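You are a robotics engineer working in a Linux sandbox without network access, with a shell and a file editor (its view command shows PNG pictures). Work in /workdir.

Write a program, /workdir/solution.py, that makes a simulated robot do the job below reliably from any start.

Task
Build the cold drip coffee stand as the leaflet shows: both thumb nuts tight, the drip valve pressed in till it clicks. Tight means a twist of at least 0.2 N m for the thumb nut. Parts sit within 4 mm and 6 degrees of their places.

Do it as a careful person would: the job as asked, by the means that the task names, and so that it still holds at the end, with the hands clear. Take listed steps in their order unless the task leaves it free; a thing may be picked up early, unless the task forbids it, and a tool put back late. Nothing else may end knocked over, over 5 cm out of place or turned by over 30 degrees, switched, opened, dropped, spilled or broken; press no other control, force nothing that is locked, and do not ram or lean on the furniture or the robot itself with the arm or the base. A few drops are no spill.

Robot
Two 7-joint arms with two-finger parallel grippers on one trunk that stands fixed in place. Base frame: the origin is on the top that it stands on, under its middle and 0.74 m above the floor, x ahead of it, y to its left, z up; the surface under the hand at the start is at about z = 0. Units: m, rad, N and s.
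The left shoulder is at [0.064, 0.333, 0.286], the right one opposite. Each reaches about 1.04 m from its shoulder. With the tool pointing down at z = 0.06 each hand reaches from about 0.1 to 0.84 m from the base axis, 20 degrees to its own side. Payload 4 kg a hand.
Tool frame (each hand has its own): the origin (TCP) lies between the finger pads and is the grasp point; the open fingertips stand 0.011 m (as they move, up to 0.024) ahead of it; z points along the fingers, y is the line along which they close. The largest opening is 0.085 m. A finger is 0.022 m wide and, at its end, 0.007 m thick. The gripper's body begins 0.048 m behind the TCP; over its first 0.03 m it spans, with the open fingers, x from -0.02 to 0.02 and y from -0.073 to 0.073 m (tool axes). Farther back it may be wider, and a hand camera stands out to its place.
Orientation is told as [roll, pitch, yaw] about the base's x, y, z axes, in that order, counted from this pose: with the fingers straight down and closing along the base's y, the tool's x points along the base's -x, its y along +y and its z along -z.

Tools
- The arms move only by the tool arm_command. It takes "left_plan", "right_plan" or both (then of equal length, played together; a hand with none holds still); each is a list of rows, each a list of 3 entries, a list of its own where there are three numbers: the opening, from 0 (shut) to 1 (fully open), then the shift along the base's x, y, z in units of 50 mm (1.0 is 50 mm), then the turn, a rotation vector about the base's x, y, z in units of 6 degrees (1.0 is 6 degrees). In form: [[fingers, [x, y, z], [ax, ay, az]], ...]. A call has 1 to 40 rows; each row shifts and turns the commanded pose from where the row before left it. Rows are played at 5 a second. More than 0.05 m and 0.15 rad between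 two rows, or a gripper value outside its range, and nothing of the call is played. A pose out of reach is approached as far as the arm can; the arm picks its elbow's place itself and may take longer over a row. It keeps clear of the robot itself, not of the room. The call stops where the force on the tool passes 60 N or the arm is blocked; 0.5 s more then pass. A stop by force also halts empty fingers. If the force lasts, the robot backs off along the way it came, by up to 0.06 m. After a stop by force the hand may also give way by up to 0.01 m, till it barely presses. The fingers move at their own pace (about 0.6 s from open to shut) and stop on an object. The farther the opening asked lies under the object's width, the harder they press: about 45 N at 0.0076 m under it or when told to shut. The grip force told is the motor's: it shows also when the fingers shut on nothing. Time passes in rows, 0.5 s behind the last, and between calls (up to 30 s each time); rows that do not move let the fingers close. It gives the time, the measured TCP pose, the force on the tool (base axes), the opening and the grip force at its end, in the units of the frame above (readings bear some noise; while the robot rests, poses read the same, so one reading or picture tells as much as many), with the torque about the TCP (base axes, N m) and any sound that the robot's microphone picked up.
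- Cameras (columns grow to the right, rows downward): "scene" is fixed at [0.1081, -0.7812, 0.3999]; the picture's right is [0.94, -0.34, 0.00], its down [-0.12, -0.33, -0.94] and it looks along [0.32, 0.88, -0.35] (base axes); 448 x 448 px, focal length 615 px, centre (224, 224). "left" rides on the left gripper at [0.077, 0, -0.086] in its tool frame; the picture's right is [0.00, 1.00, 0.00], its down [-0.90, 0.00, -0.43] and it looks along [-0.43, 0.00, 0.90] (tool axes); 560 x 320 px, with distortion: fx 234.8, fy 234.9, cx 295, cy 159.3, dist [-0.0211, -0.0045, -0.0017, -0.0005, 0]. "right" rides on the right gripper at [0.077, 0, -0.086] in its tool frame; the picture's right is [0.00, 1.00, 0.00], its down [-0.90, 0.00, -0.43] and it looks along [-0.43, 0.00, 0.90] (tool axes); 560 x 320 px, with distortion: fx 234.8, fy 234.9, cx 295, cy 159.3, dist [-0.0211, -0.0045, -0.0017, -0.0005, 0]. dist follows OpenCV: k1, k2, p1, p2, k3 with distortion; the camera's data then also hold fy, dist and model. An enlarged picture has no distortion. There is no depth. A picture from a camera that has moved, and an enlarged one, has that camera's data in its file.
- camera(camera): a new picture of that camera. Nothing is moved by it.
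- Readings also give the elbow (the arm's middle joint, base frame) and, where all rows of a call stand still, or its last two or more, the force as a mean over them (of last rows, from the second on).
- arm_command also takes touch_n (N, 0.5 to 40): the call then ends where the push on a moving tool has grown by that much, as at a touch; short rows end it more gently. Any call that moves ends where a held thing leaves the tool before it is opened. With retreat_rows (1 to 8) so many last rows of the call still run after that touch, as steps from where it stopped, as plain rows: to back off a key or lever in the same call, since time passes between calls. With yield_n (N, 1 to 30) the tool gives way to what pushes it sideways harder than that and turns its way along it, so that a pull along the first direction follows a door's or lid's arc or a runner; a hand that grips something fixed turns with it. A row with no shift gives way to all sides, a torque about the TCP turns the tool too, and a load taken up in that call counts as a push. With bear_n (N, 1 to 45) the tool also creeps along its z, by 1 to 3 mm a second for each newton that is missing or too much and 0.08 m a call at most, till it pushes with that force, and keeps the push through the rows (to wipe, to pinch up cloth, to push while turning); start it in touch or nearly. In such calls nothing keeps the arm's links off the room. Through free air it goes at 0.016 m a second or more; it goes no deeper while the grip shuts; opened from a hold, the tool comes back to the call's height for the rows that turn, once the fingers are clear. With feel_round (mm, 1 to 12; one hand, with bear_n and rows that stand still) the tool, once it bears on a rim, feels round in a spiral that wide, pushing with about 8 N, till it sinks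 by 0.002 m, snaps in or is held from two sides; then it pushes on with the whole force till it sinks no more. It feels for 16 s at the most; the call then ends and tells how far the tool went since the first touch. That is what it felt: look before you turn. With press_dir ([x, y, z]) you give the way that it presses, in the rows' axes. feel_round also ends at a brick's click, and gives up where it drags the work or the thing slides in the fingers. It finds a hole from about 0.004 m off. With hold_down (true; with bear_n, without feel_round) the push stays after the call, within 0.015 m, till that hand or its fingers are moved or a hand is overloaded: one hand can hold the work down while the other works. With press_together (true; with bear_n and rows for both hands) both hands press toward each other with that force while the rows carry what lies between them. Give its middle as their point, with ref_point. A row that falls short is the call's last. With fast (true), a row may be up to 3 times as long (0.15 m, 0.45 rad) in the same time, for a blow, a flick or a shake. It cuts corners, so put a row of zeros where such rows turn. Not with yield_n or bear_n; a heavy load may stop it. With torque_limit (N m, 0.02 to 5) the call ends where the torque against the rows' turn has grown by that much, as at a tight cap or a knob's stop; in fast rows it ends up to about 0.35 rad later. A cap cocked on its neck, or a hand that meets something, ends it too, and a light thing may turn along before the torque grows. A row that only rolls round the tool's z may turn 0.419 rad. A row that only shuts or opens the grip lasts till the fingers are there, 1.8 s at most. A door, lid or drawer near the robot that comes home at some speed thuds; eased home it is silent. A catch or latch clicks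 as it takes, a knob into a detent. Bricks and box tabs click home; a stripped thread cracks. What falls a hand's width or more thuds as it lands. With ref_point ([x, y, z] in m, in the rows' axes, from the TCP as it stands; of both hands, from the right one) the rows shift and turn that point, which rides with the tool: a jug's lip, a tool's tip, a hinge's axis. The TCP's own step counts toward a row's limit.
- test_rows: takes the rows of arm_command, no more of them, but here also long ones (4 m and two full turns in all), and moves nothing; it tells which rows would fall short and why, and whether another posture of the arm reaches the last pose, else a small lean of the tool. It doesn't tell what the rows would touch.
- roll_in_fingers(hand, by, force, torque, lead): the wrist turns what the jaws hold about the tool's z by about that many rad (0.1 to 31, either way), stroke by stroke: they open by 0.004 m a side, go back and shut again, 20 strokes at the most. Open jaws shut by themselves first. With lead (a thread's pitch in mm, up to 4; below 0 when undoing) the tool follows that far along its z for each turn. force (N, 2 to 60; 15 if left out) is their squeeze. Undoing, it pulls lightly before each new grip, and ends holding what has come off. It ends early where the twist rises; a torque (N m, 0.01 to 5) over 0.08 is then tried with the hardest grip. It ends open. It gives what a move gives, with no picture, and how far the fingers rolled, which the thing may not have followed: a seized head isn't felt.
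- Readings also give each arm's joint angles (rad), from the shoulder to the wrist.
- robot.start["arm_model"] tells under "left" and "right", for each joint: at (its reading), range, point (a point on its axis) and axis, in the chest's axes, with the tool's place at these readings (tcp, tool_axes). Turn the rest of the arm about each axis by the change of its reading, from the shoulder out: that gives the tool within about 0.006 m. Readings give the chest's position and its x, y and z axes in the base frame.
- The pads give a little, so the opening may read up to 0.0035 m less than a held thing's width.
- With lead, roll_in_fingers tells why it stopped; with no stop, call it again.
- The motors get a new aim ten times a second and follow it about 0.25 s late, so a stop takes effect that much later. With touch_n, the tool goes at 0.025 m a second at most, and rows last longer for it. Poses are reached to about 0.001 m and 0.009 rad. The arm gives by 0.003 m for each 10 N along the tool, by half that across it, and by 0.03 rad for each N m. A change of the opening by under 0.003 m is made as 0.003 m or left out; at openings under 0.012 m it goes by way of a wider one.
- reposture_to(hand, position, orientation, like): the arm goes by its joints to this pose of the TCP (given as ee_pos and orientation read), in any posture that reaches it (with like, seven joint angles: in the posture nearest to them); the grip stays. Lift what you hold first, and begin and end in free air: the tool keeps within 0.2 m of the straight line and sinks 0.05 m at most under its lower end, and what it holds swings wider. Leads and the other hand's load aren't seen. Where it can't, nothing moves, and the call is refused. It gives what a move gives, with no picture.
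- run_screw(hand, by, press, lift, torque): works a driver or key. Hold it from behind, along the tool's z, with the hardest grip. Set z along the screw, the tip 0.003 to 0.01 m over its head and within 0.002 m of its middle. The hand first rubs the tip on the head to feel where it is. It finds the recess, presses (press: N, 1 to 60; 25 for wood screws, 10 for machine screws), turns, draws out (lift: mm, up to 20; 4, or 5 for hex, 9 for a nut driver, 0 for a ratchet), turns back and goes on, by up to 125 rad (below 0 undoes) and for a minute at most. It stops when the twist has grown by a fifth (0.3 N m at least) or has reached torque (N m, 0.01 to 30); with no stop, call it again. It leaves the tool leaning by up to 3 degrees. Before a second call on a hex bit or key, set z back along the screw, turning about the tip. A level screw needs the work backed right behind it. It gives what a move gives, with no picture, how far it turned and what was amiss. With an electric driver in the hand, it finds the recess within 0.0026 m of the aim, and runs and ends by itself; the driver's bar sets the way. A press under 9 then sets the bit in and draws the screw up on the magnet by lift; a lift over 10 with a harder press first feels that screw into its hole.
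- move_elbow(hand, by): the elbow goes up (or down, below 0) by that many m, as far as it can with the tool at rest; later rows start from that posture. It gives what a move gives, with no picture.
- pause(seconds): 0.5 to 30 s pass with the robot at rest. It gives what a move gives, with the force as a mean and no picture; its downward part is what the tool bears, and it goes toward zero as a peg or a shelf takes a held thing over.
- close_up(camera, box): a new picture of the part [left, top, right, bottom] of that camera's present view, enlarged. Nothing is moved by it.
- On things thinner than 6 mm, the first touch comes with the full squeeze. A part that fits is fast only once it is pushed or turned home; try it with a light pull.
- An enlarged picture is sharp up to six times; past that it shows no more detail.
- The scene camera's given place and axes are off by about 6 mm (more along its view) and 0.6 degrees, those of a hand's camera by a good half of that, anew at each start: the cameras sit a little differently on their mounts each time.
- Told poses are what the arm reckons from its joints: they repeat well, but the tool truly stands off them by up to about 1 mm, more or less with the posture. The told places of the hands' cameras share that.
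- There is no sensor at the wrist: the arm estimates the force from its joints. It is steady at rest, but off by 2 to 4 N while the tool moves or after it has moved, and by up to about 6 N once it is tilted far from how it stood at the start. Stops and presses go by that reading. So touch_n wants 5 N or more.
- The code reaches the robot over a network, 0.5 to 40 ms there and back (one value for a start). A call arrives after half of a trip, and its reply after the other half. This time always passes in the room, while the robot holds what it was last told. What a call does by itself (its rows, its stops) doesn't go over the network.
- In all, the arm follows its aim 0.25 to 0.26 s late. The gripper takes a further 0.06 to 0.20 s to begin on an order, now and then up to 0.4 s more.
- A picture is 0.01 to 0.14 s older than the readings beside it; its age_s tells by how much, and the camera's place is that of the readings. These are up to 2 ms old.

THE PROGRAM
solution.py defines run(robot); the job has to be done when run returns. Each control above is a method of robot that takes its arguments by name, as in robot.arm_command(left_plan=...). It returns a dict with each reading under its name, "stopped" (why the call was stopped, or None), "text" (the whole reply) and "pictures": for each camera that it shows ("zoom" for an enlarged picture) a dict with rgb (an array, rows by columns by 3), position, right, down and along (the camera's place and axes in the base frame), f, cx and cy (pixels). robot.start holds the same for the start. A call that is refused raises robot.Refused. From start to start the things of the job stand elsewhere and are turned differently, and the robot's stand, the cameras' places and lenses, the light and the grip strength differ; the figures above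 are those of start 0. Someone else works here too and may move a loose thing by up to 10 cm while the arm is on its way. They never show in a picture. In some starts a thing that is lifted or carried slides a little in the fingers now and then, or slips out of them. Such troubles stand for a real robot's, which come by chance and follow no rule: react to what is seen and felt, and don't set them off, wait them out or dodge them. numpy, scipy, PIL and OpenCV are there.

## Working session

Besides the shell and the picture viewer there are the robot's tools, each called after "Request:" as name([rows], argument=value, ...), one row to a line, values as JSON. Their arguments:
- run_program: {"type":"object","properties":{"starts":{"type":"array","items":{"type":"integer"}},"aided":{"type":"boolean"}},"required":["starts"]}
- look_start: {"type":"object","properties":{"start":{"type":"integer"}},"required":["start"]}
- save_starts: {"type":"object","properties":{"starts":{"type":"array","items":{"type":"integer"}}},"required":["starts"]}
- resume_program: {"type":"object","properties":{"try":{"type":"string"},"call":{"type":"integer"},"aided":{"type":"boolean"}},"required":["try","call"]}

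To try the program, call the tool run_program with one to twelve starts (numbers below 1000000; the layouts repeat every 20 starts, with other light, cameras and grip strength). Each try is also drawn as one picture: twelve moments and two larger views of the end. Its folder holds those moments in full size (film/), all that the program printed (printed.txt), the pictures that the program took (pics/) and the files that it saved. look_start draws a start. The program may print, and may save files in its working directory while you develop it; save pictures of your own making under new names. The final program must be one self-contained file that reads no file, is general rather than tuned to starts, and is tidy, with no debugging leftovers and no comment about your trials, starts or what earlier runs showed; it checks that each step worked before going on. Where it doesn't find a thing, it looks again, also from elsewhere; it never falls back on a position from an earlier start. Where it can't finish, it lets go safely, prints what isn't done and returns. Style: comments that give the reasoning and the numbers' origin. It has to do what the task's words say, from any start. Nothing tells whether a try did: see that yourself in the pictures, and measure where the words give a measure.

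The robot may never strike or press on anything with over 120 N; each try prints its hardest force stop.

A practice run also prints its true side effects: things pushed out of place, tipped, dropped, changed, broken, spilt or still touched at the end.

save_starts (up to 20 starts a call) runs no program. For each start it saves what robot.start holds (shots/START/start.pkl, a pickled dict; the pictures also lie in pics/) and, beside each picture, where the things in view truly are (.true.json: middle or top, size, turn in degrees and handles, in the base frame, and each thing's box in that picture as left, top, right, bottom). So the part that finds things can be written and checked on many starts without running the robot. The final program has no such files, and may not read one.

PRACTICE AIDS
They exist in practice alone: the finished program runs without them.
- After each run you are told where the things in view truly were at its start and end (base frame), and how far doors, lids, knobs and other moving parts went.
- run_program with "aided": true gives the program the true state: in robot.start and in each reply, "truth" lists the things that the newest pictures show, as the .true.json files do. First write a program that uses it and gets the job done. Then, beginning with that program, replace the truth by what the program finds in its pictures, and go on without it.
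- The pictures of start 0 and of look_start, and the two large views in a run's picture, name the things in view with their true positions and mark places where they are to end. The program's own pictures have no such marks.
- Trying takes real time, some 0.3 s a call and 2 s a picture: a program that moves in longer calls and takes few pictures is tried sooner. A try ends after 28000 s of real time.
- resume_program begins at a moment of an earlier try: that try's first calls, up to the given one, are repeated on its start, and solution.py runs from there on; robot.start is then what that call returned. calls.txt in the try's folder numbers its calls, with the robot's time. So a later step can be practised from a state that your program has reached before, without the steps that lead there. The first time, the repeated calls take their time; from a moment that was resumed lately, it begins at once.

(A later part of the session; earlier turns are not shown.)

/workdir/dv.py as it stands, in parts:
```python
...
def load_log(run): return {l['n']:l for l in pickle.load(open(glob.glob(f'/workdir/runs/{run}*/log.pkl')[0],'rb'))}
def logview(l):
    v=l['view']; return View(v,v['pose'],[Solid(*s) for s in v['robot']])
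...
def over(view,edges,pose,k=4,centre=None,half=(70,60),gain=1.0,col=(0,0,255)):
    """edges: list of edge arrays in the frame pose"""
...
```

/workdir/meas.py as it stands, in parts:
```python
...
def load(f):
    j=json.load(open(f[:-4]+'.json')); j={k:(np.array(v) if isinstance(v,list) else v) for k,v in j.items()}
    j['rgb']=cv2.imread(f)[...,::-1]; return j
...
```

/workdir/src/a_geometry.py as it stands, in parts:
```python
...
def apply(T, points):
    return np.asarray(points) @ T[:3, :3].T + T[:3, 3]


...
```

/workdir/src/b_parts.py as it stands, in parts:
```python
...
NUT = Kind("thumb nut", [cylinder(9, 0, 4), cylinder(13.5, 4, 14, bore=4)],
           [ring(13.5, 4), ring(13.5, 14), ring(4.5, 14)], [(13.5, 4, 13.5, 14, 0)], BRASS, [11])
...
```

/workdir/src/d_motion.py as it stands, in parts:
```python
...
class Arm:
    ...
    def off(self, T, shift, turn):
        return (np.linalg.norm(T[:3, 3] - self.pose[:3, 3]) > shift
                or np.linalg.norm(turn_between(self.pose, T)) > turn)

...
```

```bash
cd /workdir && cat src/dev.py tmp/off.py dv.py tmp/m_filter.py tmp/tr.py tmp/probe.py; cat tmp/resume.txt; ls runs runs/027* | head -80
```

```text
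# ---- development only
import pickle, time, traceback, sys, os, glob
np.set_printoptions(precision=2, suppress=True, linewidth=200)
LOG=[]; TL=[]; TRUTH={}; _n=[0]; CALLS=[0]
KINDS={k.name:k for k in (BASE,LEAFLET,*KIT)}
def _draw(view,things,screens,name):
    k=2
    im=cv2.resize(np.clip(view.rgb[...,::-1],0,255).astype(np.uint8),None,fx=k,fy=k,interpolation=cv2.INTER_CUBIC)
    m=Match(view,things,screens,0.6*MM)
    for p,c in zip(view.project(m.points),m.clear):
        cv2.circle(im,tuple(np.round(((p+0.5)*k-0.5)*16).astype(int)),20,(0,int(255*min(1,c*1.5)),int(255*(1-c))),-1,cv2.LINE_AA,4)
    cv2.imwrite(name,im,[cv2.IMWRITE_JPEG_QUALITY,88])
def _ps(ss): return [(s.pose,s.half,s.radius,s.bore) for s in ss]
def _pack(v): return dict(rgb=v.rgb.astype(np.uint8),f=v.f,cx=v.centre[0],cy=v.centre[1],pose=v.pose,robot=_ps(v.robot))
_f=[]
def say(*a):
    if not _f: _f.append(open('notes.txt','w'))
    print(*a,file=_f[0],flush=True)
def both(*a): say(*a); print(*a)
def note(tag,*a):
    if tag in ('locate','in_hand'):
        name,f,view,things,screens=a[:5]; _n[0]+=1
        P=things[0].pose if len(a)<7 or a[6] is None else frame(a[6]); Q=f.moved@P; d=(Q[:3,3]-P[:3,3])/MM; w=turn_between(P,Q)/DEG
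        tool=None
        if len(a)>5:
            tool=a[5].pose; h=np.arctan2(tool[1,1],tool[0,1])-np.pi/2; R=rot_z(h); d=d@R; w=w@R
        say(f'  #{_n[0]} {"held" if len(a)>5 and a[5].load is things[0] else tag} {name}{"+"*(len(things)>1)}: sup {f.support:.2f} n {f.points} shift {d} turn {w}')
        _draw(view,[Thing(t.kind,f.moved@t.pose) for t in things],screens,f'v{_n[0]:03d}_{tag}.jpg')
        LOG.append(dict(n=_n[0],tag=tag,view=_pack(view),things=[(t.kind.name,t.pose.copy()) for t in things],screens=_ps(screens),moved=f.moved,tool=tool,truth=dict(TRUTH)))
    elif tag=='shot':
        _n[0]+=1; view,arm,b=a; th=b.stand()+[arm.load]*bool(arm.load)
        _draw(view,th,[],f'v{_n[0]:03d}_shot.jpg')
        LOG.append(dict(n=_n[0],tag=tag,view=_pack(view),things=[(t.kind.name,t.pose.copy()) for t in th],tool=arm.pose,truth=dict(TRUTH)))
    elif tag=='STATE':
        b,k=a; T=lambda t:(t.kind.name,t.pose)
        pickle.dump(dict(base=T(b.base),leaflet=T(b.leaflet),loose=[T(t) for t in b.loose],fitted=[T(t) for t in b.fitted],holders=_ps(b.holders),table=_ps([b.table]),
            arms=[(x.aim,x.opening,x.camera.error,x.camera.mount,x.camera.picture) for x in b.arms],calls=CALLS[0]),open(f'state{k}.pkl','wb'))
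        say(f'== state {k} at call {CALLS[0]}')
    else: (both if tag[:4].isupper() and tag!='STEP' else say)(('' if tag=='STEP' else '  ')+tag,*[f'{x:.2f}' if isinstance(x,(float,np.floating)) else x for x in a])
class Counting:
    def __init__(s,r): s.r=r; s.Refused=r.Refused; s.start=r.start
    def __getattr__(s,n):
        def f(**k):
            CALLS[0]+=1; x=getattr(s.r,n)(**k)
            for key in x:
                if 'sound' in key or 'heard' in key or 'microphone' in key: say('   SOUND',key,x[key])
            if x.get('truth'): TRUTH['last']=x['truth']; TL.append((CALLS[0],x.get('clock'),x['truth']))
            for ln in x['text'].split('\n'):
                if not ln.startswith(('left_','right_','chest ','clock','stops so far','hardest press','left joints','right joints','picture','truth')) and n!='close_up' and 'changed by as much' not in ln and ln.strip(): say('   TEXT',n,ln[:300])
            return x
        return f
def run(robot):
    robot=Counting(robot); first=0
    cfg=eval(open('/workdir/tmp/resume.txt').read() or 'None')
    if robot.start['clock']>0:
        folder,first=cfg
        st=pickle.load(open(f'/workdir/runs/{folder}/state{first}.pkl','rb')); CALLS[0]=st['calls']
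        robot.start=dict(robot.start); robot.start['pictures']={h:a[4] for h,a in zip(HANDS,st['arms'])}
    b=Builder(robot)
    try:
        if robot.start['clock']>0:
            T=lambda t:Thing(KINDS[t[0]],t[1])
            b.base,b.leaflet,b.loose,b.fitted=T(st['base']),T(st['leaflet']),[T(t) for t in st['loose']],[T(t) for t in st['fitted']]
            b.holders=[Solid(*s) for s in st['holders']]; b.table=Solid(*st['table'][0])
            for x,a in zip(b.arms,st['arms']): x.aim,x.opening,x.camera.error,x.camera.mount=a[:4]
        else:
            b.survey()
            say('cal',[(a.camera.error[:3,3]/MM,turn_between(np.eye(4),a.camera.error)/MM) for a in b.arms],b.base.pose[:2,3]/MM,yaw_of(b.base.pose)/DEG)
        for k in range(first,len(STEPS)):
            note('STATE',b,k)
            b.do(STEPS[k]); print(k,end=' ')
    except Exception as e:
        say(traceback.format_exc()); print('ENDED',repr(e))
    pickle.dump(LOG,open('log.pkl','wb')); pickle.dump(TL,open('truths.pkl','wb'))
import os,sys
sys.path.insert(0,'/workdir')
exec(open('/workdir/dv.py').read().replace("for n in ('a_geometry','b_parts','c_vision')","for n in [os.path.basename(f)[:-3] for f in sorted(glob.glob('/workdir/src/[a-h]_*.py'))]"))
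def note(*a): pass
class R0: start=_st
def load_state(run,k):
    st=pickle.load(open(glob.glob(f'/workdir/runs/{run}*/state{k}.pkl')[0],'rb')); b=Builder(R0)
    T=lambda t:Thing(KK[t[0]],t[1])
    b.base,b.leaflet,b.loose,b.fitted=T(st['base']),T(st['leaflet']),[T(t) for t in st['loose']],[T(t) for t in st['fitted']]
    b.holders=[Solid(*s) for s in st['holders']]; b.table=Solid(*st['table'][0])
    for x,a in zip(b.arms,st['arms']):
        x.aim,x.opening,x.camera.error,x.camera.mount=a[:4]; x.pose=x.aim; x.width=x.opening; x.angles=x.chain.angles(x.pose); x.elbow=x.chain.forward(x.angles)[1]
    return b
import glob,pickle,sys,time
exec(''.join(open(f'/workdir/src/{n}.py').read() for n in ('a_geometry','b_parts','c_vision')))
from mont import mont
np.set_printoptions(precision=3,suppress=True,linewidth=160)
KN={'stand base':BASE,'long sleeve':LONG,'short sleeve':SHORT,'stand shelf':SHELF,'coffee jug':JUG,'grounds cup':CUP,'water tank':TANK,'steel filter':FILTER,'cup lid':CUP_LID,'tank lid':TANK_LID,'thumb nut':NUT,'drip valve':VALVE}
def truth_things(tr):
    return [Thing(KN[t['name']],standing(*t['centre'][:2],t['foot_top_z'][0],t['yaw']*DEG)) for t in tr if t['name'] in KN]
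def load_run(s): return pickle.load(open(sorted(glob.glob(f'/workdir/runs/01?_start{s}/data.pkl')+glob.glob(f'/workdir/runs/009_start{s}/data.pkl'))[-1],'rb'))
def draw(view,things,screens=(),k=2,crop=True,within=1.0,gain=1.0):
    im=cv2.resize(np.clip(view.rgb[...,::-1]*gain,0,255).astype(np.uint8),None,fx=k,fy=k,interpolation=cv2.INTER_CUBIC)
    m=Match(view,things,screens,within*MM)
    uv=view.project(m.points)
    for p,q,c in zip(uv,m.found,m.clear):
        cv2.circle(im,tuple(np.round(((p+0.5)*k-0.5)*16).astype(int)),12,(0,int(255*min(1,c*1.5)),int(255*(1-c))),-1,cv2.LINE_AA,4)
    if crop and len(uv):
        a=np.maximum(((uv.min(0)-12)*k).astype(int),0); b=((uv.max(0)+12)*k).astype(int)
        im=im[a[1]:b[1],a[0]:b[0]]
    return np.ascontiguousarray(im)
def views_of(d,hand,tags):
    xs=[x for x in d['data'] if x['hand']==hand]
    mounts=[inverse(x['pose'])@camera_frame(x['pic']) for x in xs]
    M=frame([0.077,0,-0.086],Rotation.from_matrix([m[:3,:3] for m in mounts]).mean().as_matrix())
    out=[]
    for x in xs:
        if x['tag'] in tags:
            pic=dict(x['pic'])
            if 'dist' in pic:
                K=np.array([[pic['f'],0,pic['cx']],[0,pic['f'],pic['cy']],[0,0,1]])
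                pic['rgb']=cv2.undistort(pic['rgb'],K,np.array(pic['dist']))
            tool=frame(x['pose'][:3,3],camera_frame(pic)[:3,:3]@M[:3,:3].T)
            out.append(View(pic,tool@M,robot_solids(hand,tool,x['angles']))); out[-1].tag=x['tag']; out[-1].name=hand
    return out,M
def plot(sets,lims,size=700,labels=None):
    im=np.full((size,size,3),255,np.uint8)
    def px(p): return ((p[:,0]-lims[0])/(lims[1]-lims[0])*size).astype(int),(size-(p[:,1]-lims[2])/(lims[3]-lims[2])*size).astype(int)
    for t in np.arange(-4,4,0.5):
        x,y=px(np.array([[t,t]])); cv2.line(im,(x[0],0),(x[0],size),(220,220,220)); cv2.line(im,(0,y[0]),(size,y[0]),(220,220,220))
        cv2.putText(im,str(t),(x[0],size-3),0,0.4,(0,0,0)); cv2.putText(im,str(t),(2,y[0]),0,0.4,(0,0,0))
    for p,c in sets:
        for x,y in zip(*px(p)): cv2.circle(im,(int(x),int(y)),2,c,-1)
    return im

_st=pickle.load(open('/workdir/shots/0/start.pkl','rb'))
CH={h:Chain(_st,h) for h in HANDS}
def robot_solids(hand,tool,angles,width=0.085):
    front=[s.moved(tool) for s in finger_solids(width)+[s for s in hand_solids(width) if s.high[2]>-0.07]]
    c=CH[hand]; el=c.forward(angles)[1]; wr=tool[:3,3]-c.hand*tool[:3,2]
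    return front+[bar(c.shoulder/MM,el/MM,radius=55),bar(el/MM,wr/MM,radius=50),cylinder(52,0,335,60,330),cylinder(52,0,335,60,-330),cylinder(50,0,135)]
def calibrate(views,base,screens):
    ms=[]
    for v in views:
        f=fit([v],[base],screens,np.vstack([on_table(8*MM,2*DEG),[0,0,5*MM,0,0,0]]),base.pose[:3,3])
        ms.append(Match(v,[Thing(base.kind,f.moved@base.pose)],screens,0.8*MM))
        ms[-1].points=apply(inverse(f.moved),ms[-1].points)
    n=len(views); c=base.pose[:3,3]
    def res(p):
        E=motion(p[:6],np.zeros(3)); B=motion(np.array([p[6],p[7],0,0,0,p[8]]),c)
        return np.concatenate([m.residuals(motion(np.r_[p[9+3*i:12+3*i],0,0,0],c)@B,m.view.pose@E) for i,m in enumerate(ms)])
    p,err=solve(res,np.r_[[3*MM]*3,[0.35*DEG]*3,10*MM,10*MM,3*DEG,[0.15*MM]*(3*n)],8)
    return p,err,ms,res(p)
def calibrated(s,tags=('wide','zoom','cal')):
    import os
    d=load_run(s); th=truth_things(d['truth']); out=[]
    fn=f'/workdir/tmp/cal_{s}.pkl'; E=pickle.load(open(fn,'rb')) if os.path.exists(fn) else {}
    for hand in HANDS:
        if hand not in E: E[hand]=motion(calibrate(views_of(d,hand,('cal',))[0],th[0],solids_of(th[1:]))[0][:6],np.zeros(3))
        vs=views_of(d,hand,tags)[0]
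        for v in vs: v.pose=v.pose@E[hand]
        out+=vs
    pickle.dump(E,open(fn,'wb'))
    return out,th

KK={k.name:k for k in list(KN.values())+[LEAFLET]}
def load_log(run): return {l['n']:l for l in pickle.load(open(glob.glob(f'/workdir/runs/{run}*/log.pkl')[0],'rb'))}
def logview(l):
    v=l['view']; return View(v,v['pose'],[Solid(*s) for s in v['robot']])
def logthings(l,moved=False): return [Thing(KK[n],(l['moved'] if moved else np.eye(4))@p) for n,p in l['things']]
def over(view,edges,pose,k=4,centre=None,half=(70,60),gain=1.0,col=(0,0,255)):
    """edges: list of edge arrays in the frame pose"""
    P=apply(pose,np.vstack(edges)[:,:3]); uv=view.project(P)
    c=uv.mean(0) if centre is None else view.project(np.array(centre)[None])[0]
    M=np.array([[k,0,k*(half[0]-c[0])],[0,k,k*(half[1]-c[1])]],float)
    im=cv2.warpAffine(np.clip(view.rgb[...,::-1]*gain,0,255).astype(np.uint8),M,(2*half[0]*k,2*half[1]*k),flags=cv2.INTER_CUBIC)
    for p in uv@M[:,:2].T+M[:,2]: cv2.circle(im,tuple(np.round(p*16).astype(int)),22,col,-1,cv2.LINE_AA,4)
    return im

def measure(make,q0,prior,obs,pose_sd=(0.4,0.4,0.4),rounds=3,within=1.0,solids=None):
    """make(q)->(edges,walls); obs: list of (view,pose,screens)"""
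    q=np.array(q0,float); n=len(q); poses=[o[1] for o in obs]
    def K(q):
        k=Kind.__new__(Kind); k.edges,k.walls=make(q); k.solids=solids or []; k.see_through=not solids; return k
    def pts(q,v,P):
        rows=K(q).contour(apply(inverse(P),v.pose[:3,3])); return rows
    off=np.zeros((len(obs),3))
    for it in range(rounds):
        A=[];b=[];sup=[]
        for i,(v,P0,scr) in enumerate(obs):
            P=shifted(P0,off[i]*MM); rows=pts(q,v,P); eid=np.concatenate([[k]*len(r) for k,r in enumerate(rows)]); R=np.vstack(rows)
            X=apply(P,R[:,:3]); T=R[:,3:]@P[:3,:3].T
            al=(v.project(X+1e-4*T)-v.project(X))/1e-4
            ok=v.shows(X,scr,[s.moved(P) for s in solids or []])&(np.linalg.norm(al,axis=1)>0.15*v.scale(X))
            nr=unit(al)[:,::-1]*[1,-1]
            if ok.sum()<5: continue
            f,c=v.edges_near(X[ok],nr[ok],within*MM*(1 if it<rounds-1 else 0.6)); uv=v.project(X[ok])
            r=((uv-f)*nr[ok]).sum(1); J=np.zeros((ok.sum(),n+3*len(obs)))
            for k in range(n):
                d=np.zeros(n); d[k]=1e-4; R2=np.vstack(pts(q+d,v,P))
                if len(R2)==len(R): J[:,k]=((v.project(apply(P,R2[ok,:3]))-uv)*nr[ok]).sum(1)/1e-4
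            for k in range(3): J[:,n+3*i+k]=((v.project(X[ok]+np.eye(3)[k]*1e-6)-uv)*nr[ok]).sum(1)/1e-3
            w=c/np.hypot(0.4,0.2*MM*v.scale(X[ok])); w=w*np.sqrt(np.minimum(1,6/np.bincount(eid[ok])[eid[ok]])/(1+(w*r/1.5)**2))
            A.append(J*w[:,None]); b.append(r*w); sup.append(np.c_[eid[ok],c])
        A=np.vstack(A); b=np.concatenate(b); sd=np.r_[prior,np.tile(pose_sd,len(obs))]; x0=np.r_[q-q0,off.ravel()]
        C=np.linalg.inv(A.T@A+np.diag(1/sd**2)); dx=-C@(A.T@b+x0/sd**2); q=q+dx[:n]; off+=dx[n:].reshape(-1,3)
    s=np.vstack(sup)
    print('q',q,'\nerr',np.sqrt(np.diag(C))[:n],'\nclear per edge',np.array([s[s[:,0]==k,1].mean() if (s[:,0]==k).any() else 0 for k in range(int(s[:,0].max())+1)]),'\noff mean',off.mean(0),'sd',off.std(0))
    return q,[shifted(o[1],d*MM) for o,d in zip(obs,off)]
def prof(pts): return [(a[0],a[1],b[0],b[1],0) for a,b in zip(pts,pts[1:])]
TN={v.name:k for k,v in KN.items()}
def true_obs(run,name,tags=('locate','in_hand'),maxtilt=0):
    out=[]
    for fn in sorted(glob.glob(f'/workdir/runs/{run}*/log.pkl')):
      for l in pickle.load(open(fn,'rb')):
        if l['tag'] in tags and l['things'][0][0]==name:
            P=l['things'][0][1]; t=[x for x in l['truth']['last'] or [] if x['name']==TN[name]]
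            if not t: continue
            t=min(t,key=lambda x:np.linalg.norm(np.array(x['centre'])-P[:3,3]))
            if t['tilt']>maxtilt: continue
            Q=standing(*t['centre'][:2],t['foot_top_z'][0],yaw_of(l['moved']@P))
            out.append((logview(l),Q,[Solid(*s) for s in l['screens']])); out[-1][0].n=(fn.split('/')[-2],l['n'])
    return out
exec(open('/workdir/tmp/off.py').read())
obs=true_obs('022','filter',tags=('locate','in_hand'))
print([o[0].n for o in obs],[o[1][:3,3]*1e3 for o in obs])
obs=obs[:4]
def make(q):
    return [ring(q[0],q[1]),ring(q[2],q[3]),ring(q[4],q[5]),ring(q[6],q[7])],[(q[8],4,q[8],30,0),(q[6],q[7],q[6],q[9],0)]
q0=[22.8,1.5,21.3,3,4.9,45,6,34,2,43.5]
sol=[cylinder(22.5,0,1.5),cylinder(2,2,34),cylinder(6,34,43.5),cylinder(4.8,43.5,45)]
q,P=measure(make,q0,[.5,1,.5,1,.4,1,.3,1,.3,.5],[(v,p,[]) for v,p,s in obs],pose_sd=(.6,.6,.5),rounds=4,within=0.7,solids=sol)
ims=[over(o[0],make(q)[0],p,k=2,half=(150,150),centre=p[:3,3]+UP*0.018) for o,p in zip(obs,P)]
cv2.imwrite('tmp/m.png',np.vstack([np.hstack(ims[:2]),np.hstack(ims[2:4])]))
import pickle,sys,glob,numpy as np
np.set_printoptions(precision=1,suppress=True)
L=pickle.load(open(glob.glob(f'/workdir/runs/{sys.argv[1]}*/log.pkl')[0],'rb'))
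N={'jug':'coffee jug','base':'stand base','shelf':'stand shelf','filter':'steel filter'}
for l in L:
    if l['n']<int(sys.argv[2]) or (len(sys.argv)>3 and l['n']>int(sys.argv[3])): continue
    n,P=l['things'][-1 if l['tag']=='shot' else 0]; Q=l.get('moved',np.eye(4))@P
    t=[x for x in l['truth']['last'] or [] if x['name']==N.get(n,n)]
    t=min(t,key=lambda x:np.linalg.norm(np.array(x['centre'])-P[:3,3])) if t else None
    print(l['n'],l['tag'],n,P[:3,3]*1e3,Q[:3,3]*1e3,t and (t['centre'][:2],t['foot_top_z'][0],t['tilt']))

import pickle
np.set_printoptions(precision=2, suppress=True, linewidth=200)
def note(*a): print(*a)
def run(robot):
    st=pickle.load(open('/workdir/runs/025_start0/state7.pkl','rb'))
    robot.start=dict(robot.start); robot.start['pictures']={h:a[4] for h,a in zip(HANDS,st['arms'])}
    b=Builder(robot); arm=b.arms[0]; arm.opening=0
    poses=pickle.load(open('/workdir/tmp/poses.pkl','rb'))
    print('start',arm.angles,arm.chain.angles(arm.pose))
    rows=[];aim=arm.aim
    for T in poses[:40]:
        rows.append([0, ((T[:3, 3] - aim[:3, 3]) / 0.05).tolist(),(turn_between(aim, T) / (6 * DEG)).tolist()]); aim=T
    r=robot.test_rows(left_plan=rows); print([k for k in r if not k.startswith(('left_','right_','chest'))], r['text'][:700])
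    for k in range(0,28,4):
        r=arm.play(poses[k:k+4]); print(k+4,arm.angles,arm.chain.angles(arm.pose)[[0,1]],arm.elbow)
    def rep():
        T=arm.aim
        r=arm.note(robot.reposture_to(hand='left',position=T[:3,3].tolist(),orientation=Rotation.from_matrix(T[:3,:3]@FINGERS_DOWN).as_euler('xyz').tolist(),like=(arm.chain.angles(T)*arm.chain.signs).tolist()))
        print('rep',r['clock'],r['stopped'],arm.angles,arm.chain.angles(T),(arm.pose[:3,3]-T[:3,3])/MM,[l for l in r['text'].split('\n') if not l.startswith(('left_','right_','chest'))])
    rep()
    for k in range(28,41,3):
        r=arm.play(poses[k:k+3]); print(k+3,arm.angles,arm.chain.angles(arm.pose)[[0,1]],arm.elbow)
runs:
002_start1
003_start0
004_start0
005_start0
006_start0
007_start0
008_start0
009_start20
009_start21
009_start22
009_start23
010_start24
010_start25
010_start26
010_start27
010_start28
010_start29
010_start30
010_start31
011_start32
011_start33
011_start34
011_start35
011_start36
011_start37
011_start38
011_start39
012_start24
013_start24
014_start24
015_start24
016_start24
017_start24
018_start24
019_start24
020_start24
021_start24
022_start24
023_start0
024_start0
025_start0
026_start0
027_start0

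runs/027_start0:
calls.txt
film
film.png
log.pkl
notes.txt
pics
printed.txt
solution.py
state0.pkl
state1.pkl
state10.pkl
state11.pkl
state12.pkl
state13.pkl
state14.pkl
state2.pkl
state3.pkl
state4.pkl
state5.pkl
state6.pkl
state7.pkl
state8.pkl
state9.pkl
truths.pkl
v001_locate.jpg
v002_locate.jpg
v003_locate.jpg
v004_locate.jpg
v005_locate.jpg
v006_locate.jpg
v007_locate.jpg
v008_locate.jpg
v009_shot.jpg
v010_locate.jpg
```

```bash
cd /workdir && sed -n '/state 10 /,$p' runs/027_start0/notes.txt | cut -c1-330
```

```text
== state 10 at call 325
STEP thumb nut True left 0.00 0.00 1.00
  posture left [ 0.1   0.52  1.04  1.92 -0.53  1.01 -1.77] [ 0.37 -2.33] [108.24 -80.59 -30.75]
   TEXT move_elbow left hand out of reach, approached as far as the arm can: row 1
     now [ 0.39  0.4   0.58  1.92 -0.28  0.91 -2.04] [ 48.54 -40.69  -6.75] [0.46 0.42 0.36]
  #100 locate thumb nut: sup 0.83 n 83 shift [0.82 0.13 0.  ] turn [0. 0. 0.]
  lower 139.04 False [   0.45   -0.01 -140.24] [-1.4  1.4  3.4]
  #101 locate thumb nut: sup 0.83 n 83 shift [0.06 0.23 0.  ] turn [0. 0. 0.]
  grip 26.90 [-0.9  0.8  2.9]
  #102 held thumb nut: sup 0.84 n 49 shift [ 0.45  0.24 -0.36] turn [-0.   -0.09  0.  ]
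  posture left [-0.31 -0.21 -0.34  1.99 -0.07  1.35  2.52] [-0.2   2.37] [-22.21 -26.29  -0.81]
     now [-0.73 -0.2  -0.02  2.   -0.01  1.34  2.4 ] [0.99 1.71 0.19] [-0.43  0.46  0.4 ]
  #103 locate base+: sup 0.76 n 652 shift [-0.36  0.06 -0.29] turn [-0.04  0.15 -0.01]
  aside [30.   -0.06  0.  ] 0.94
  #104 locate base: sup 0.74 n 42 shift [0.37 0.11 0.09] turn [-0.  0. -0.]
  #105 held thumb nut: sup 0.85 n 49 shift [ 0.37  0.04 -0.41] turn [-0.   -0.09  0.  ]
  #106 held thumb nut: sup 0.84 n 49 shift [ 0.08 -0.06 -0.24] turn [-0.   -0.12  0.  ]
  #107 locate base: sup 0.70 n 31 shift [-0.14 -0.11  0.  ] turn [-0. -0. -0.]
  lower 9.79 False [ 0.45 -0.07 -9.61] [0.4 0.7 3. ]
  lower 7.39 True [ 0.85  0.23 -4.92] [-0.1  1.   3.9]
  lower 2.29 False [ 0.85  0.23 -0.1 ] [-1.1  1.8  8.8]
  lower 11.19 True [0.85 0.23 2.29] [-0.3  0.9  4. ]
  seat 6.29 [0.89 0.29]
   TEXT roll_in_fingers fingers rolled: 16.057
   TEXT roll_in_fingers strokes: 6
  screw None [218.8 176.  277.8] [-0.12 -0.03 -0.13] 40.80 {'stopped': None, 'clock': 767.5, 'fingers rolled': 16.057, 'strokes': 6, 'pictures': {}}
   TEXT roll_in_fingers fingers rolled: 15.708
   TEXT roll_in_fingers strokes: 6
  screw None [218.9 176.4 275.4] [-0.06 -0.11  0.  ] 40.80 {'stopped': None, 'clock': 839.4, 'fingers rolled': 15.708, 'strokes': 6, 'pictures': {}}
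   TEXT roll_in_fingers fingers rolled: 6.493
   TEXT roll_in_fingers strokes: 5
   TEXT roll_in_fingers stopped: the twist at the wrist rose to the torque asked for
  screw the twist at the wrist rose to the torque asked for [218.9 176.5 274.3] [ 0.18 -0.17  0.07] 39.90 {'stopped': 'the twist at the wrist rose to the torque asked for', 'clock': 887.9, 'fingers rolled': 6.493, 'strokes': 5, 'pictures': {}}
  #112 locate thumb nut: sup 0.87 n 67 shift [ 0.5  -0.22  0.02] turn [0. 0. 0.]
== state 11 at call 359
STEP thumb nut False left 20.00 0.00 1.00
  posture left [0.17 0.31 0.07 2.06 0.   1.12 0.07] [0.32 0.04] [ 0.81 -1.42  0.31]
  #113 locate thumb nut: sup 0.85 n 83 shift [-0.54  0.19  0.  ] turn [0. 0. 0.]
  lower 138.77 False [  -0.38   -0.08 -139.97] [-1.4 -1.1  0.9]
  #114 locate thumb nut: sup 0.87 n 83 shift [0.23 0.1  0.  ] turn [0. 0. 0.]
  grip 26.90 [-1.2 -1.   1. ]
  #115 held thumb nut: sup 0.86 n 49 shift [ 0.44  0.13 -0.12] turn [ 0.   -0.04 -0.  ]
  posture left [-0.5   0.61 -0.09  1.53 -0.24  1.22 -0.83] [ 0.61 -0.79] [10.98 17.05 -1.06]
  #116 held thumb nut: sup 0.91 n 49 shift [ 0.3   0.   -0.24] turn [ 0.   -0.11 -0.  ]
  lower 134.46 False [   0.1     0.17 -136.84] [0.8 0.2 2.1]
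  lower 7.76 True [ 0.1   0.37 -5.77] [-0.5  0.4  1.6]
  lower 4.36 True [0.2  0.37 0.  ] [-0.5  0.3  2.3]
  #117 locate thumb nut: sup 0.90 n 83 shift [-0.44 -0.03 -0.63] turn [0. 0. 0.]
STEP thumb nut True right 0.00 0.00 1.00
  posture left [ 0.43  0.28  0.47  1.26 -0.13  1.64 -0.69] [ 0.27 -0.82] [ 24.17 -20.49  -1.71]
   TEXT move_elbow left hand out of reach, approached as far as the arm can: row 1
     now [ 0.43  0.28  0.47  1.26 -0.13  1.64 -0.69] [ 24.17 -20.49  -1.71] [ 0.2  0.1 -0.1]
  posture right [ 0.29  0.72  0.93  1.6  -0.63  1.14 -1.77] [ 0.53 -2.31] [121.8  -86.35 -44.36]
   TEXT move_elbow right hand out of reach, approached as far as the arm can: row 1
     now [ 0.76  0.53  0.12  1.62 -0.08  0.99 -2.24] [ 16.2  -14.45  -1.36] [ 0.3   0.92 -0.24]
  #118 locate thumb nut: sup 0.76 n 82 shift [1.29 1.68 0.  ] turn [0. 0. 0.]
  lower 139.04 False [   0.9     1.05 -140.24] [-1.5 -0.4  0.4]
  #119 locate thumb nut: sup 0.82 n 82 shift [ 0.04 -0.26  0.  ] turn [0. 0. 0.]
  grip 26.40 [-1.4 -0.7  0.9]
  #120 held thumb nut: sup 0.81 n 49 shift [ 0.39  0.07 -0.29] turn [-0.   -0.09  0.  ]
  posture right [ 1.19  0.25  0.26  1.55 -0.07  1.35 -1.68] [ 0.23 -1.75] [25.73 -2.21 -1.59]
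     now [ 1.37  0.23  0.02  1.56 -0.01  1.35 -1.75] [ 6.73 -1.01  0.41] [ 0.01 -0.38 -0.4 ]
  #121 locate base+: sup 0.68 n 470 shift [ 0.06  0.94 -0.51] turn [0.01 0.04 0.2 ]
  aside [30.   -0.06  0.  ] 0.94
  #122 locate base: sup 0.80 n 47 shift [-0.18  0.22 -0.06] turn [ 0.   -0.03 -0.25]
  #123 held thumb nut: sup 0.86 n 49 shift [ 0.31  0.02 -0.48] turn [ 0.   -0.11  0.  ]
  #124 held thumb nut: sup 0.81 n 49 shift [ 0.14 -0.03 -0.23] turn [-0.   -0.09  0.  ]
  #125 locate base: sup 0.78 n 38 shift [-0.21 -0.    0.05] turn [ 0.   -0.    0.01]
  lower 10.40 False [ 0.62  0.07 -9.9 ] [ 2.6 -3.3  1.6]
  lower 7.10 True [ 1.02 -0.03 -4.3 ] [ 1.4 -1.8  1.5]
  lower 2.30 False [ 1.02 -0.03 -0.1 ] [ 0.9 -2.3  5.5]
  lower 11.20 True [ 1.02 -0.03  2.2 ] [ 0.9 -1.2  1.4]
  seat 6.20 [ 1.08 -0.08]
   TEXT roll_in_fingers fingers rolled: 17.279
   TEXT roll_in_fingers strokes: 6
  screw None [132.7  65.5 277.2] [-0.18  0.16  0.04] 39.90 {'stopped': None, 'clock': 1030.3, 'fingers rolled': 17.279, 'strokes': 6, 'pictures': {}}
   TEXT roll_in_fingers fingers rolled: 15.533
   TEXT roll_in_fingers strokes: 6
  screw None [132.8  65.6 273.4] [-0.19  0.04 -0.23] 38.80 {'stopped': None, 'clock': 1102.4, 'fingers rolled': 15.533, 'strokes': 6, 'pictures': {}}
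   TEXT roll_in_fingers fingers rolled: 5.149
   TEXT roll_in_fingers strokes: 4
   TEXT roll_in_fingers stopped: the twist at the wrist rose to the torque asked for
  screw the twist at the wrist rose to the torque asked for [132.7  65.9 272.1] [ 0.05  0.15 -0.04] 38.80 {'stopped': 'the twist at the wrist rose to the torque asked for', 'clock': 1140.5, 'fingers rolled': 5.149, 'strokes': 4, 'pictures': {}}
  #130 locate thumb nut: sup 0.86 n 67 shift [ 0.91  0.56 -0.18] turn [0. 0. 0.]
== state 12 at call 410
STEP water tank True right 0.00 0.00 1.00
  posture right [ 0.68  0.46 -0.27  1.78  0.15  0.92  2.26] [0.46 2.41] [-13.43  25.87  -1.45]
   TEXT move_elbow right hand out of reach, approached as far as the arm can: row 1
     now [ 0.68  0.46 -0.27  1.78  0.15  0.92  2.26] [-13.43  25.87  -1.45] [-0.12 -0.13 -0.14]
  #131 locate water tank: sup 0.70 n 211 shift [-0.07 -0.34  0.  ] turn [0. 0. 0.]
  lower 64.45 False [  0.09  -0.54 -64.74] [ 0.4  0.  -0.2]
  #132 locate water tank: sup 0.64 n 205 shift [-0.19 -0.19  0.  ] turn [0. 0. 0.]
  grip 54.70 [ 1.5 -2.   0.8]
  #133 held water tank: sup 0.61 n 163 shift [ 0.03  0.27 -0.14] turn [-0.   -0.01  0.  ]
  posture right [ 0.85  0.48  0.85  1.13 -0.36  1.67 -1.54] [ 0.37 -1.82] [ 94.11  -8.56 -18.18]
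   TEXT move_elbow right hand out of reach, approached as far as the arm can: row 1
     now [ 1.09  0.4   0.39  1.14 -0.15  1.63 -1.71] [42.41 -7.56 -3.08] [-0.16 -0.25 -1.19]
  #134 locate base+: sup 0.74 n 520 shift [ 0.28 -0.43 -1.02] turn [0.1  0.24 0.09]
  aside [60.    0.18  0.  ] 0.88
  #135 locate shelf: sup 0.84 n 99 shift [-0.43  0.18  0.  ] turn [-0.    0.    0.13]
  #136 held water tank: sup 0.65 n 164 shift [-0.03 -0.1   0.02] turn [-0.   -0.04  0.  ]
  lower 19.68 False [ -0.42  -0.42 -21.18] [ 0.8  0.  -0.3]
  #137 held water tank: sup 0.67 n 161 shift [-0.02 -0.27  0.01] turn [ 0.    0.15 -0.  ]
  #138 locate shelf: sup 0.84 n 85 shift [-0.04 -0.29 -0.79] turn [-0.04  0.03 -0.  ]
  lower 23.99 True [  0.12  -0.7  -19.91] [ 0.4 -1.2  0.2]
  lower 5.09 True [ 0.12 -0.8   0.  ] [ 0.5 -0.8  0.5]
  seat 0.09 [ 0.05 -0.9 ]
  #140 locate water tank: sup 0.66 n 178 shift [-0.02 -0.54  0.17] turn [0. 0. 0.]
== state 13 at call 436
STEP tank lid True left 0.00 0.00 1.00
  posture right [-0.16  0.33 -0.89  1.27  0.25  1.66  0.56] [0.27 0.82] [54.94 45.47 -8.71]
   TEXT move_elbow right hand out of reach, approached as far as the arm can: row 1
     now [-0.31  0.29 -0.65  1.26  0.18  1.64  0.64] [35.14 31.67 -3.51] [-0.5 -0.7 -0.3]
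  posture left [-0.92  0.96 -0.68  0.98  0.57  1.36  1.65] [0.86 1.96] [ 91.61  27.29 -28.2 ]
   TEXT move_elbow left hand out of reach, approached as far as the arm can: row 1
     now [-1.11  0.87 -0.19  0.99  0.16  1.29  1.86] [28.81 10.19 -1.9 ] [-0.15  0.2  -0.04]
  #141 locate tank lid: sup 0.83 n 122 shift [-0.54 -0.05  0.  ] turn [0. 0. 0.]
  lower 130.95 False [   0.39   -0.05 -130.14] [-1.3  1.5  1.5]
  #142 locate tank lid: sup 0.76 n 121 shift [0.18 0.16 0.  ] turn [0. 0. 0.]
  grip 54.70 [-1.1  1.6  1.6]
  #143 held tank lid: sup 0.81 n 90 shift [-0.06  0.1   0.14] turn [ 0.   -0.01 -0.  ]
  posture left [-0.8  -0.18 -0.21  1.76 -0.03  1.56  2.13] [-0.18  2.07] [-13.8   -6.69   0.05]
  #144 locate base+: sup 0.78 n 655 shift [ 0.82 -0.84 -0.65] turn [-0.02  0.09 -0.1 ]
  aside [60.  0.  0.] 0.88
  #145 locate water tank: sup 0.82 n 128 shift [-0.36  0.21  0.06] turn [0. 0. 0.]
  #146 held tank lid: sup 0.74 n 90 shift [-0.02 -0.    0.03] turn [ 0.   -0.02 -0.  ]
  #147 held tank lid: sup 0.81 n 90 shift [-0.02  0.02  0.01] turn [ 0.    0.02 -0.  ]
  #148 locate water tank: sup 0.79 n 115 shift [-0.07 -0.06  0.14] turn [0.05 0.01 0.  ]
  lower 17.47 True [  0.54  -0.2  -10.93] [-0.4  0.8  2.7]
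  lower 5.07 True [ 0.44 -0.1   0.  ] [-0.5  0.   3.8]
  seat 0.07 [ 0.69 -0.16]
  #150 locate tank lid: sup 0.79 n 94 shift [ 0.62 -0.08  0.01] turn [0. 0. 0.]
== state 14 at call 463
STEP drip valve True right 20.00 0.00 1.00
  posture left [ 0.21  0.32  0.82  1.26 -0.24  1.67 -0.59] [ 0.27 -0.82] [ 50.27 -39.49  -7.81]
   TEXT move_elbow left hand out of reach, approached as far as the arm can: row 1
     now [ 0.43  0.28  0.47  1.25 -0.13  1.64 -0.69] [ 24.17 -20.49  -2.71] [ 0.6  0.3 -0.6]
  posture right [ 0.67  0.68  0.3   1.41 -0.58  1.22 -1.11] [ 0.66 -1.26] [ 39.32 -32.3   -5.92]
   TEXT move_elbow right hand out of reach, approached as far as the arm can: row 1
     now [ 0.67  0.68  0.3   1.41 -0.58  1.22 -1.11] [ 39.32 -32.3   -5.92] [-0.74 -0.28 -0.51]
  #151 locate drip valve: sup 0.77 n 114 shift [-0.13  1.26  0.  ] turn [0. 0. 0.]
  lower 40.00 False [ -0.42  -0.29 -39.61] [ 1.4  0.2 -2.2]
  #152 locate drip valve: sup 0.79 n 111 shift [0.34 0.39 0.  ] turn [0. 0. 0.]
  grip 21.60 [ 1.5  0.3 -2.1]
  #153 held drip valve: sup 0.84 n 78 shift [ 0.07  0.01 -0.1 ] turn [-0.   -0.03 -0.  ]
  posture right [ 0.84  0.23  0.85  1.12 -0.41  1.6  -2.43] [ 0.15 -2.59] [58.09 -0.83 -4.72]
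     now [ 1.38  0.16  0.09  1.13 -0.21  1.56 -2.57] [10.19 -0.93 -0.52] [-0.51 -0.38 -0.21]
  #154 locate base+: sup 0.75 n 307 shift [ 0.06  1.19 -0.44] turn [0.14 0.1  0.16]
  aside [19.31 22.96  0.  ] 0.94
  #155 locate tank lid: sup 0.77 n 69 shift [0.04 0.06 0.08] turn [ 0. -0.  0.]
  #156 held drip valve: sup 0.80 n 78 shift [ 0.19  0.15 -0.12] turn [ 0.   -0.04  0.  ]
  #157 held drip valve: sup 0.80 n 78 shift [ 0.2  -0.01 -0.16] turn [-0.   -0.07  0.  ]
  #158 locate tank lid: sup 0.69 n 84 shift [ 0.16 -0.42  0.05] turn [-0. -0.  0.]
  lower 10.53 False [ -0.15   0.14 -10.79] [0.3 1.  0.1]
  lower 97.23 False [ -0.45   0.04 -97.06] [0.9 0.6 0.1]
  lower 9.44 True [-0.35  0.14  0.17] [ 0.5 -0.2  0.6]
  seat 4.43 [-0.15  0.38]
   SOUND heard snap
   TEXT arm_command heard: snap
  short [ -0.35  -1.04 -13.4 ] None
  lower 15.00 False [ 0.35  1.04 -1.6 ] [-1.  -1.6 21.6]
  valve [1.87 3.82 3.01]
  #160 locate drip valve: sup 0.85 n 53 shift [1.03 0.26 2.32] turn [0. 0. 0.]
  short [-0.1   1.1  14.21] None
```

```bash
cd /workdir && sed -n '335,365p;465,495p' runs/027_start0/calls.txt | cut -c1-200; python3 - <<'E'
import pickle
T=pickle.load(open('/workdir/runs/027_start0/truths.pkl','rb'))
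for t in T[-1][2]: print(t)
E
```

```text
335 670.2 s close_up
336 679.0 s arm_command
337 682.8 s arm_command
338 684.7 s reposture_to
339 684.7 s close_up
340 686.4 s arm_command
341 686.5 s close_up
342 686.6 s close_up
343 687.9 s arm_command
344 687.9 s close_up
345 689.7 s arm_command
346 689.8 s close_up
347 691.9 s arm_command
348 693.2 s arm_command
349 694.3 s arm_command
350 695.6 s arm_command
351 767.5 s roll_in_fingers
352 767.5 s close_up
353 839.4 s roll_in_fingers
354 839.4 s close_up
355 887.9 s roll_in_fingers
356 887.9 s close_up
357 889.4 s arm_command
358 889.5 s close_up
359 890.9 s arm_command
360 894.1 s arm_command
361 894.2 s close_up
362 895.0 s arm_command
363 901.4 s arm_command
364 901.4 s close_up
365 902.9 s arm_command
465 1247.6 s arm_command
466 1249.1 s move_elbow
467 1257.6 s arm_command
468 1258.4 s move_elbow
469 1258.5 s close_up
470 1259.5 s arm_command
471 1262.0 s arm_command
472 1262.0 s close_up
473 1263.3 s arm_command
474 1264.6 s arm_command
475 1264.7 s close_up
476 1269.7 s arm_command
477 1272.4 s reposture_to
478 1272.4 s close_up
479 1274.0 s arm_command
480 1274.0 s close_up
481 1274.1 s close_up
482 1275.4 s arm_command
483 1275.4 s close_up
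484 1277.1 s arm_command
485 1277.1 s close_up
486 1279.5 s arm_command
487 1284.3 s arm_command
488 1285.8 s arm_command
489 1288.7 s arm_command
490 1290.3 s arm_command
491 1290.3 s close_up
492 1292.6 s arm_command
{'name': 'stand base', 'centre': [0.176, 0.121, 0.132], 'size': [0.19, 0.11, 0.264], 'yaw': -128.0, 'tilt': 0, 'foot_top_z': [0.0, 0.264]}
{'name': 'long sleeve', 'centre': [0.133, 0.065, 0.082], 'size': [0.019, 0.019, 0.12], 'yaw': 170.0, 'tilt': 0, 'foot_top_z': [0.022, 0.142]}
{'name': 'short sleeve', 'centre': [0.218, 0.176, 0.194], 'size': [0.019, 0.019, 0.085], 'yaw': 20.0, 'tilt': 0, 'foot_top_z': [0.152, 0.237]}
{'name': 'stand shelf', 'centre': [0.176, 0.12, 0.147], 'size': [0.176, 0.056, 0.01], 'yaw': -127.0, 'tilt': 0, 'foot_top_z': [0.142, 0.152]}
{'name': 'long sleeve', 'centre': [0.218, 0.176, 0.082], 'size': [0.019, 0.019, 0.12], 'yaw': -30.0, 'tilt': 0, 'foot_top_z': [0.022, 0.142]}
{'name': 'short sleeve', 'centre': [0.133, 0.065, 0.194], 'size': [0.019, 0.019, 0.085], 'yaw': -171.0, 'tilt': 0, 'foot_top_z': [0.152, 0.237]}
{'name': 'stand shelf', 'centre': [0.176, 0.12, 0.242], 'size': [0.176, 0.056, 0.01], 'yaw': -128.0, 'tilt': 0, 'foot_top_z': [0.237, 0.247]}
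{'name': 'coffee jug', 'centre': [0.176, 0.121, 0.062], 'size': [0.058, 0.058, 0.092], 'yaw': -53.0, 'tilt': 0, 'foot_top_z': [0.016, 0.108]}
{'name': 'grounds cup', 'centre': [0.177, 0.121, 0.17], 'size': [0.055, 0.055, 0.068], 'yaw': 122.0, 'tilt': 0, 'foot_top_z': [0.136, 0.204]}
{'name': 'water tank', 'centre': [0.176, 0.12, 0.281], 'size': [0.055, 0.055, 0.101], 'yaw': 63.0, 'tilt': 0, 'foot_top_z': [0.231, 0.332]}
{'name': 'steel filter', 'centre': [0.177, 0.121, 0.178], 'size': [0.046, 0.046, 0.045], 'yaw': 138.0, 'tilt': 0, 'foot_top_z': [0.156, 0.201]}
{'name': 'cup lid', 'centre': [0.177, 0.121, 0.204], 'size': [0.055, 0.055, 0.015], 'yaw': -9.0, 'tilt': 0, 'foot_top_z': [0.197, 0.212]}
{'name': 'tank lid', 'centre': [0.176, 0.12, 0.332], 'size': [0.055, 0.055, 0.015], 'yaw': -180.0, 'tilt': 0, 'foot_top_z': [0.325, 0.34]}
{'name': 'thumb nut', 'centre': [0.133, 0.065, 0.254], 'size': [0.027, 0.027, 0.014], 'yaw': -10.0, 'tilt': 0, 'foot_top_z': [0.247, 0.261]}
{'name': 'thumb nut', 'centre': [0.219, 0.176, 0.254], 'size': [0.027, 0.027, 0.014], 'yaw': 97.0, 'tilt': 0, 'foot_top_z': [0.247, 0.261]}
{'name': 'drip valve', 'centre': [0.176, 0.12, 0.296], 'size': [0.022, 0.022, 0.122], 'yaw': 7.0, 'tilt': 0, 'foot_top_z': [0.235, 0.357]}
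```

View /workdir/runs/027_start0/film.png

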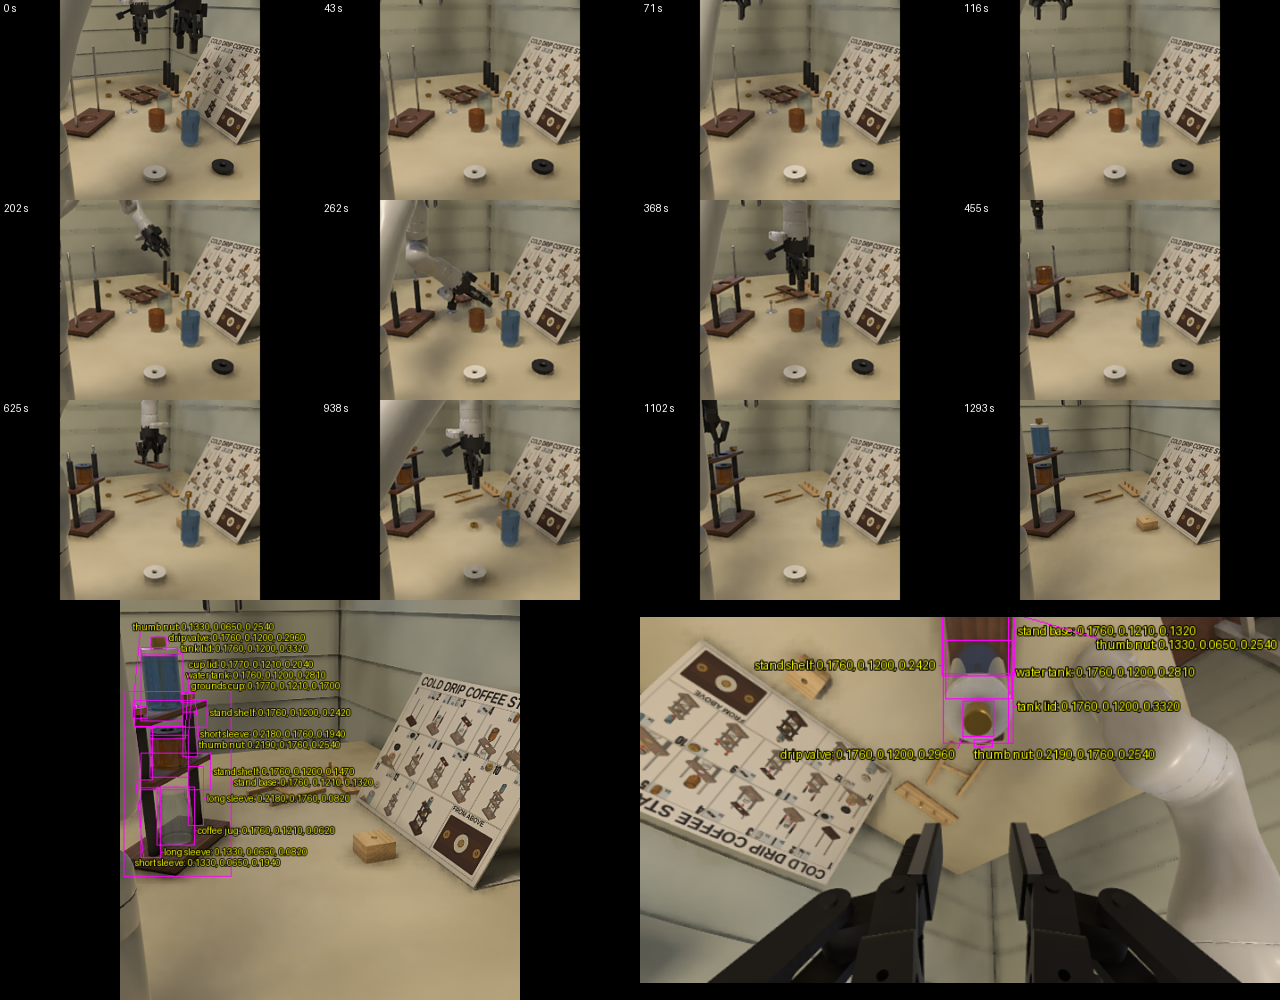

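```bash
cd /workdir && cat runs/027_start0/printed.txt | head; cat > tmp/m_nut.py <<'E'
exec(open('/workdir/tmp/off.py').read())
L=load_log('027')
ns=[100,101,102,105,112,113,114,115,117,119,120,123]
ims=[]
for n in ns:
    l=L[n]; v=logview(l); P=l['moved']@l['things'][0][1]
    ims.append(over(v,[e[::3] for e in NUT.edges],P,k=1,half=(210,150),centre=apply(P,[0,0,0.008])))
cv2.imwrite('tmp/m.png',np.vstack([np.hstack(ims[i:i+3]) for i in range(0,12,3)]))
E
python3 tmp/m_nut.py
```

```text
0 1 2 3 4 5 6 7 8 9 10 11 12 13 14 
```

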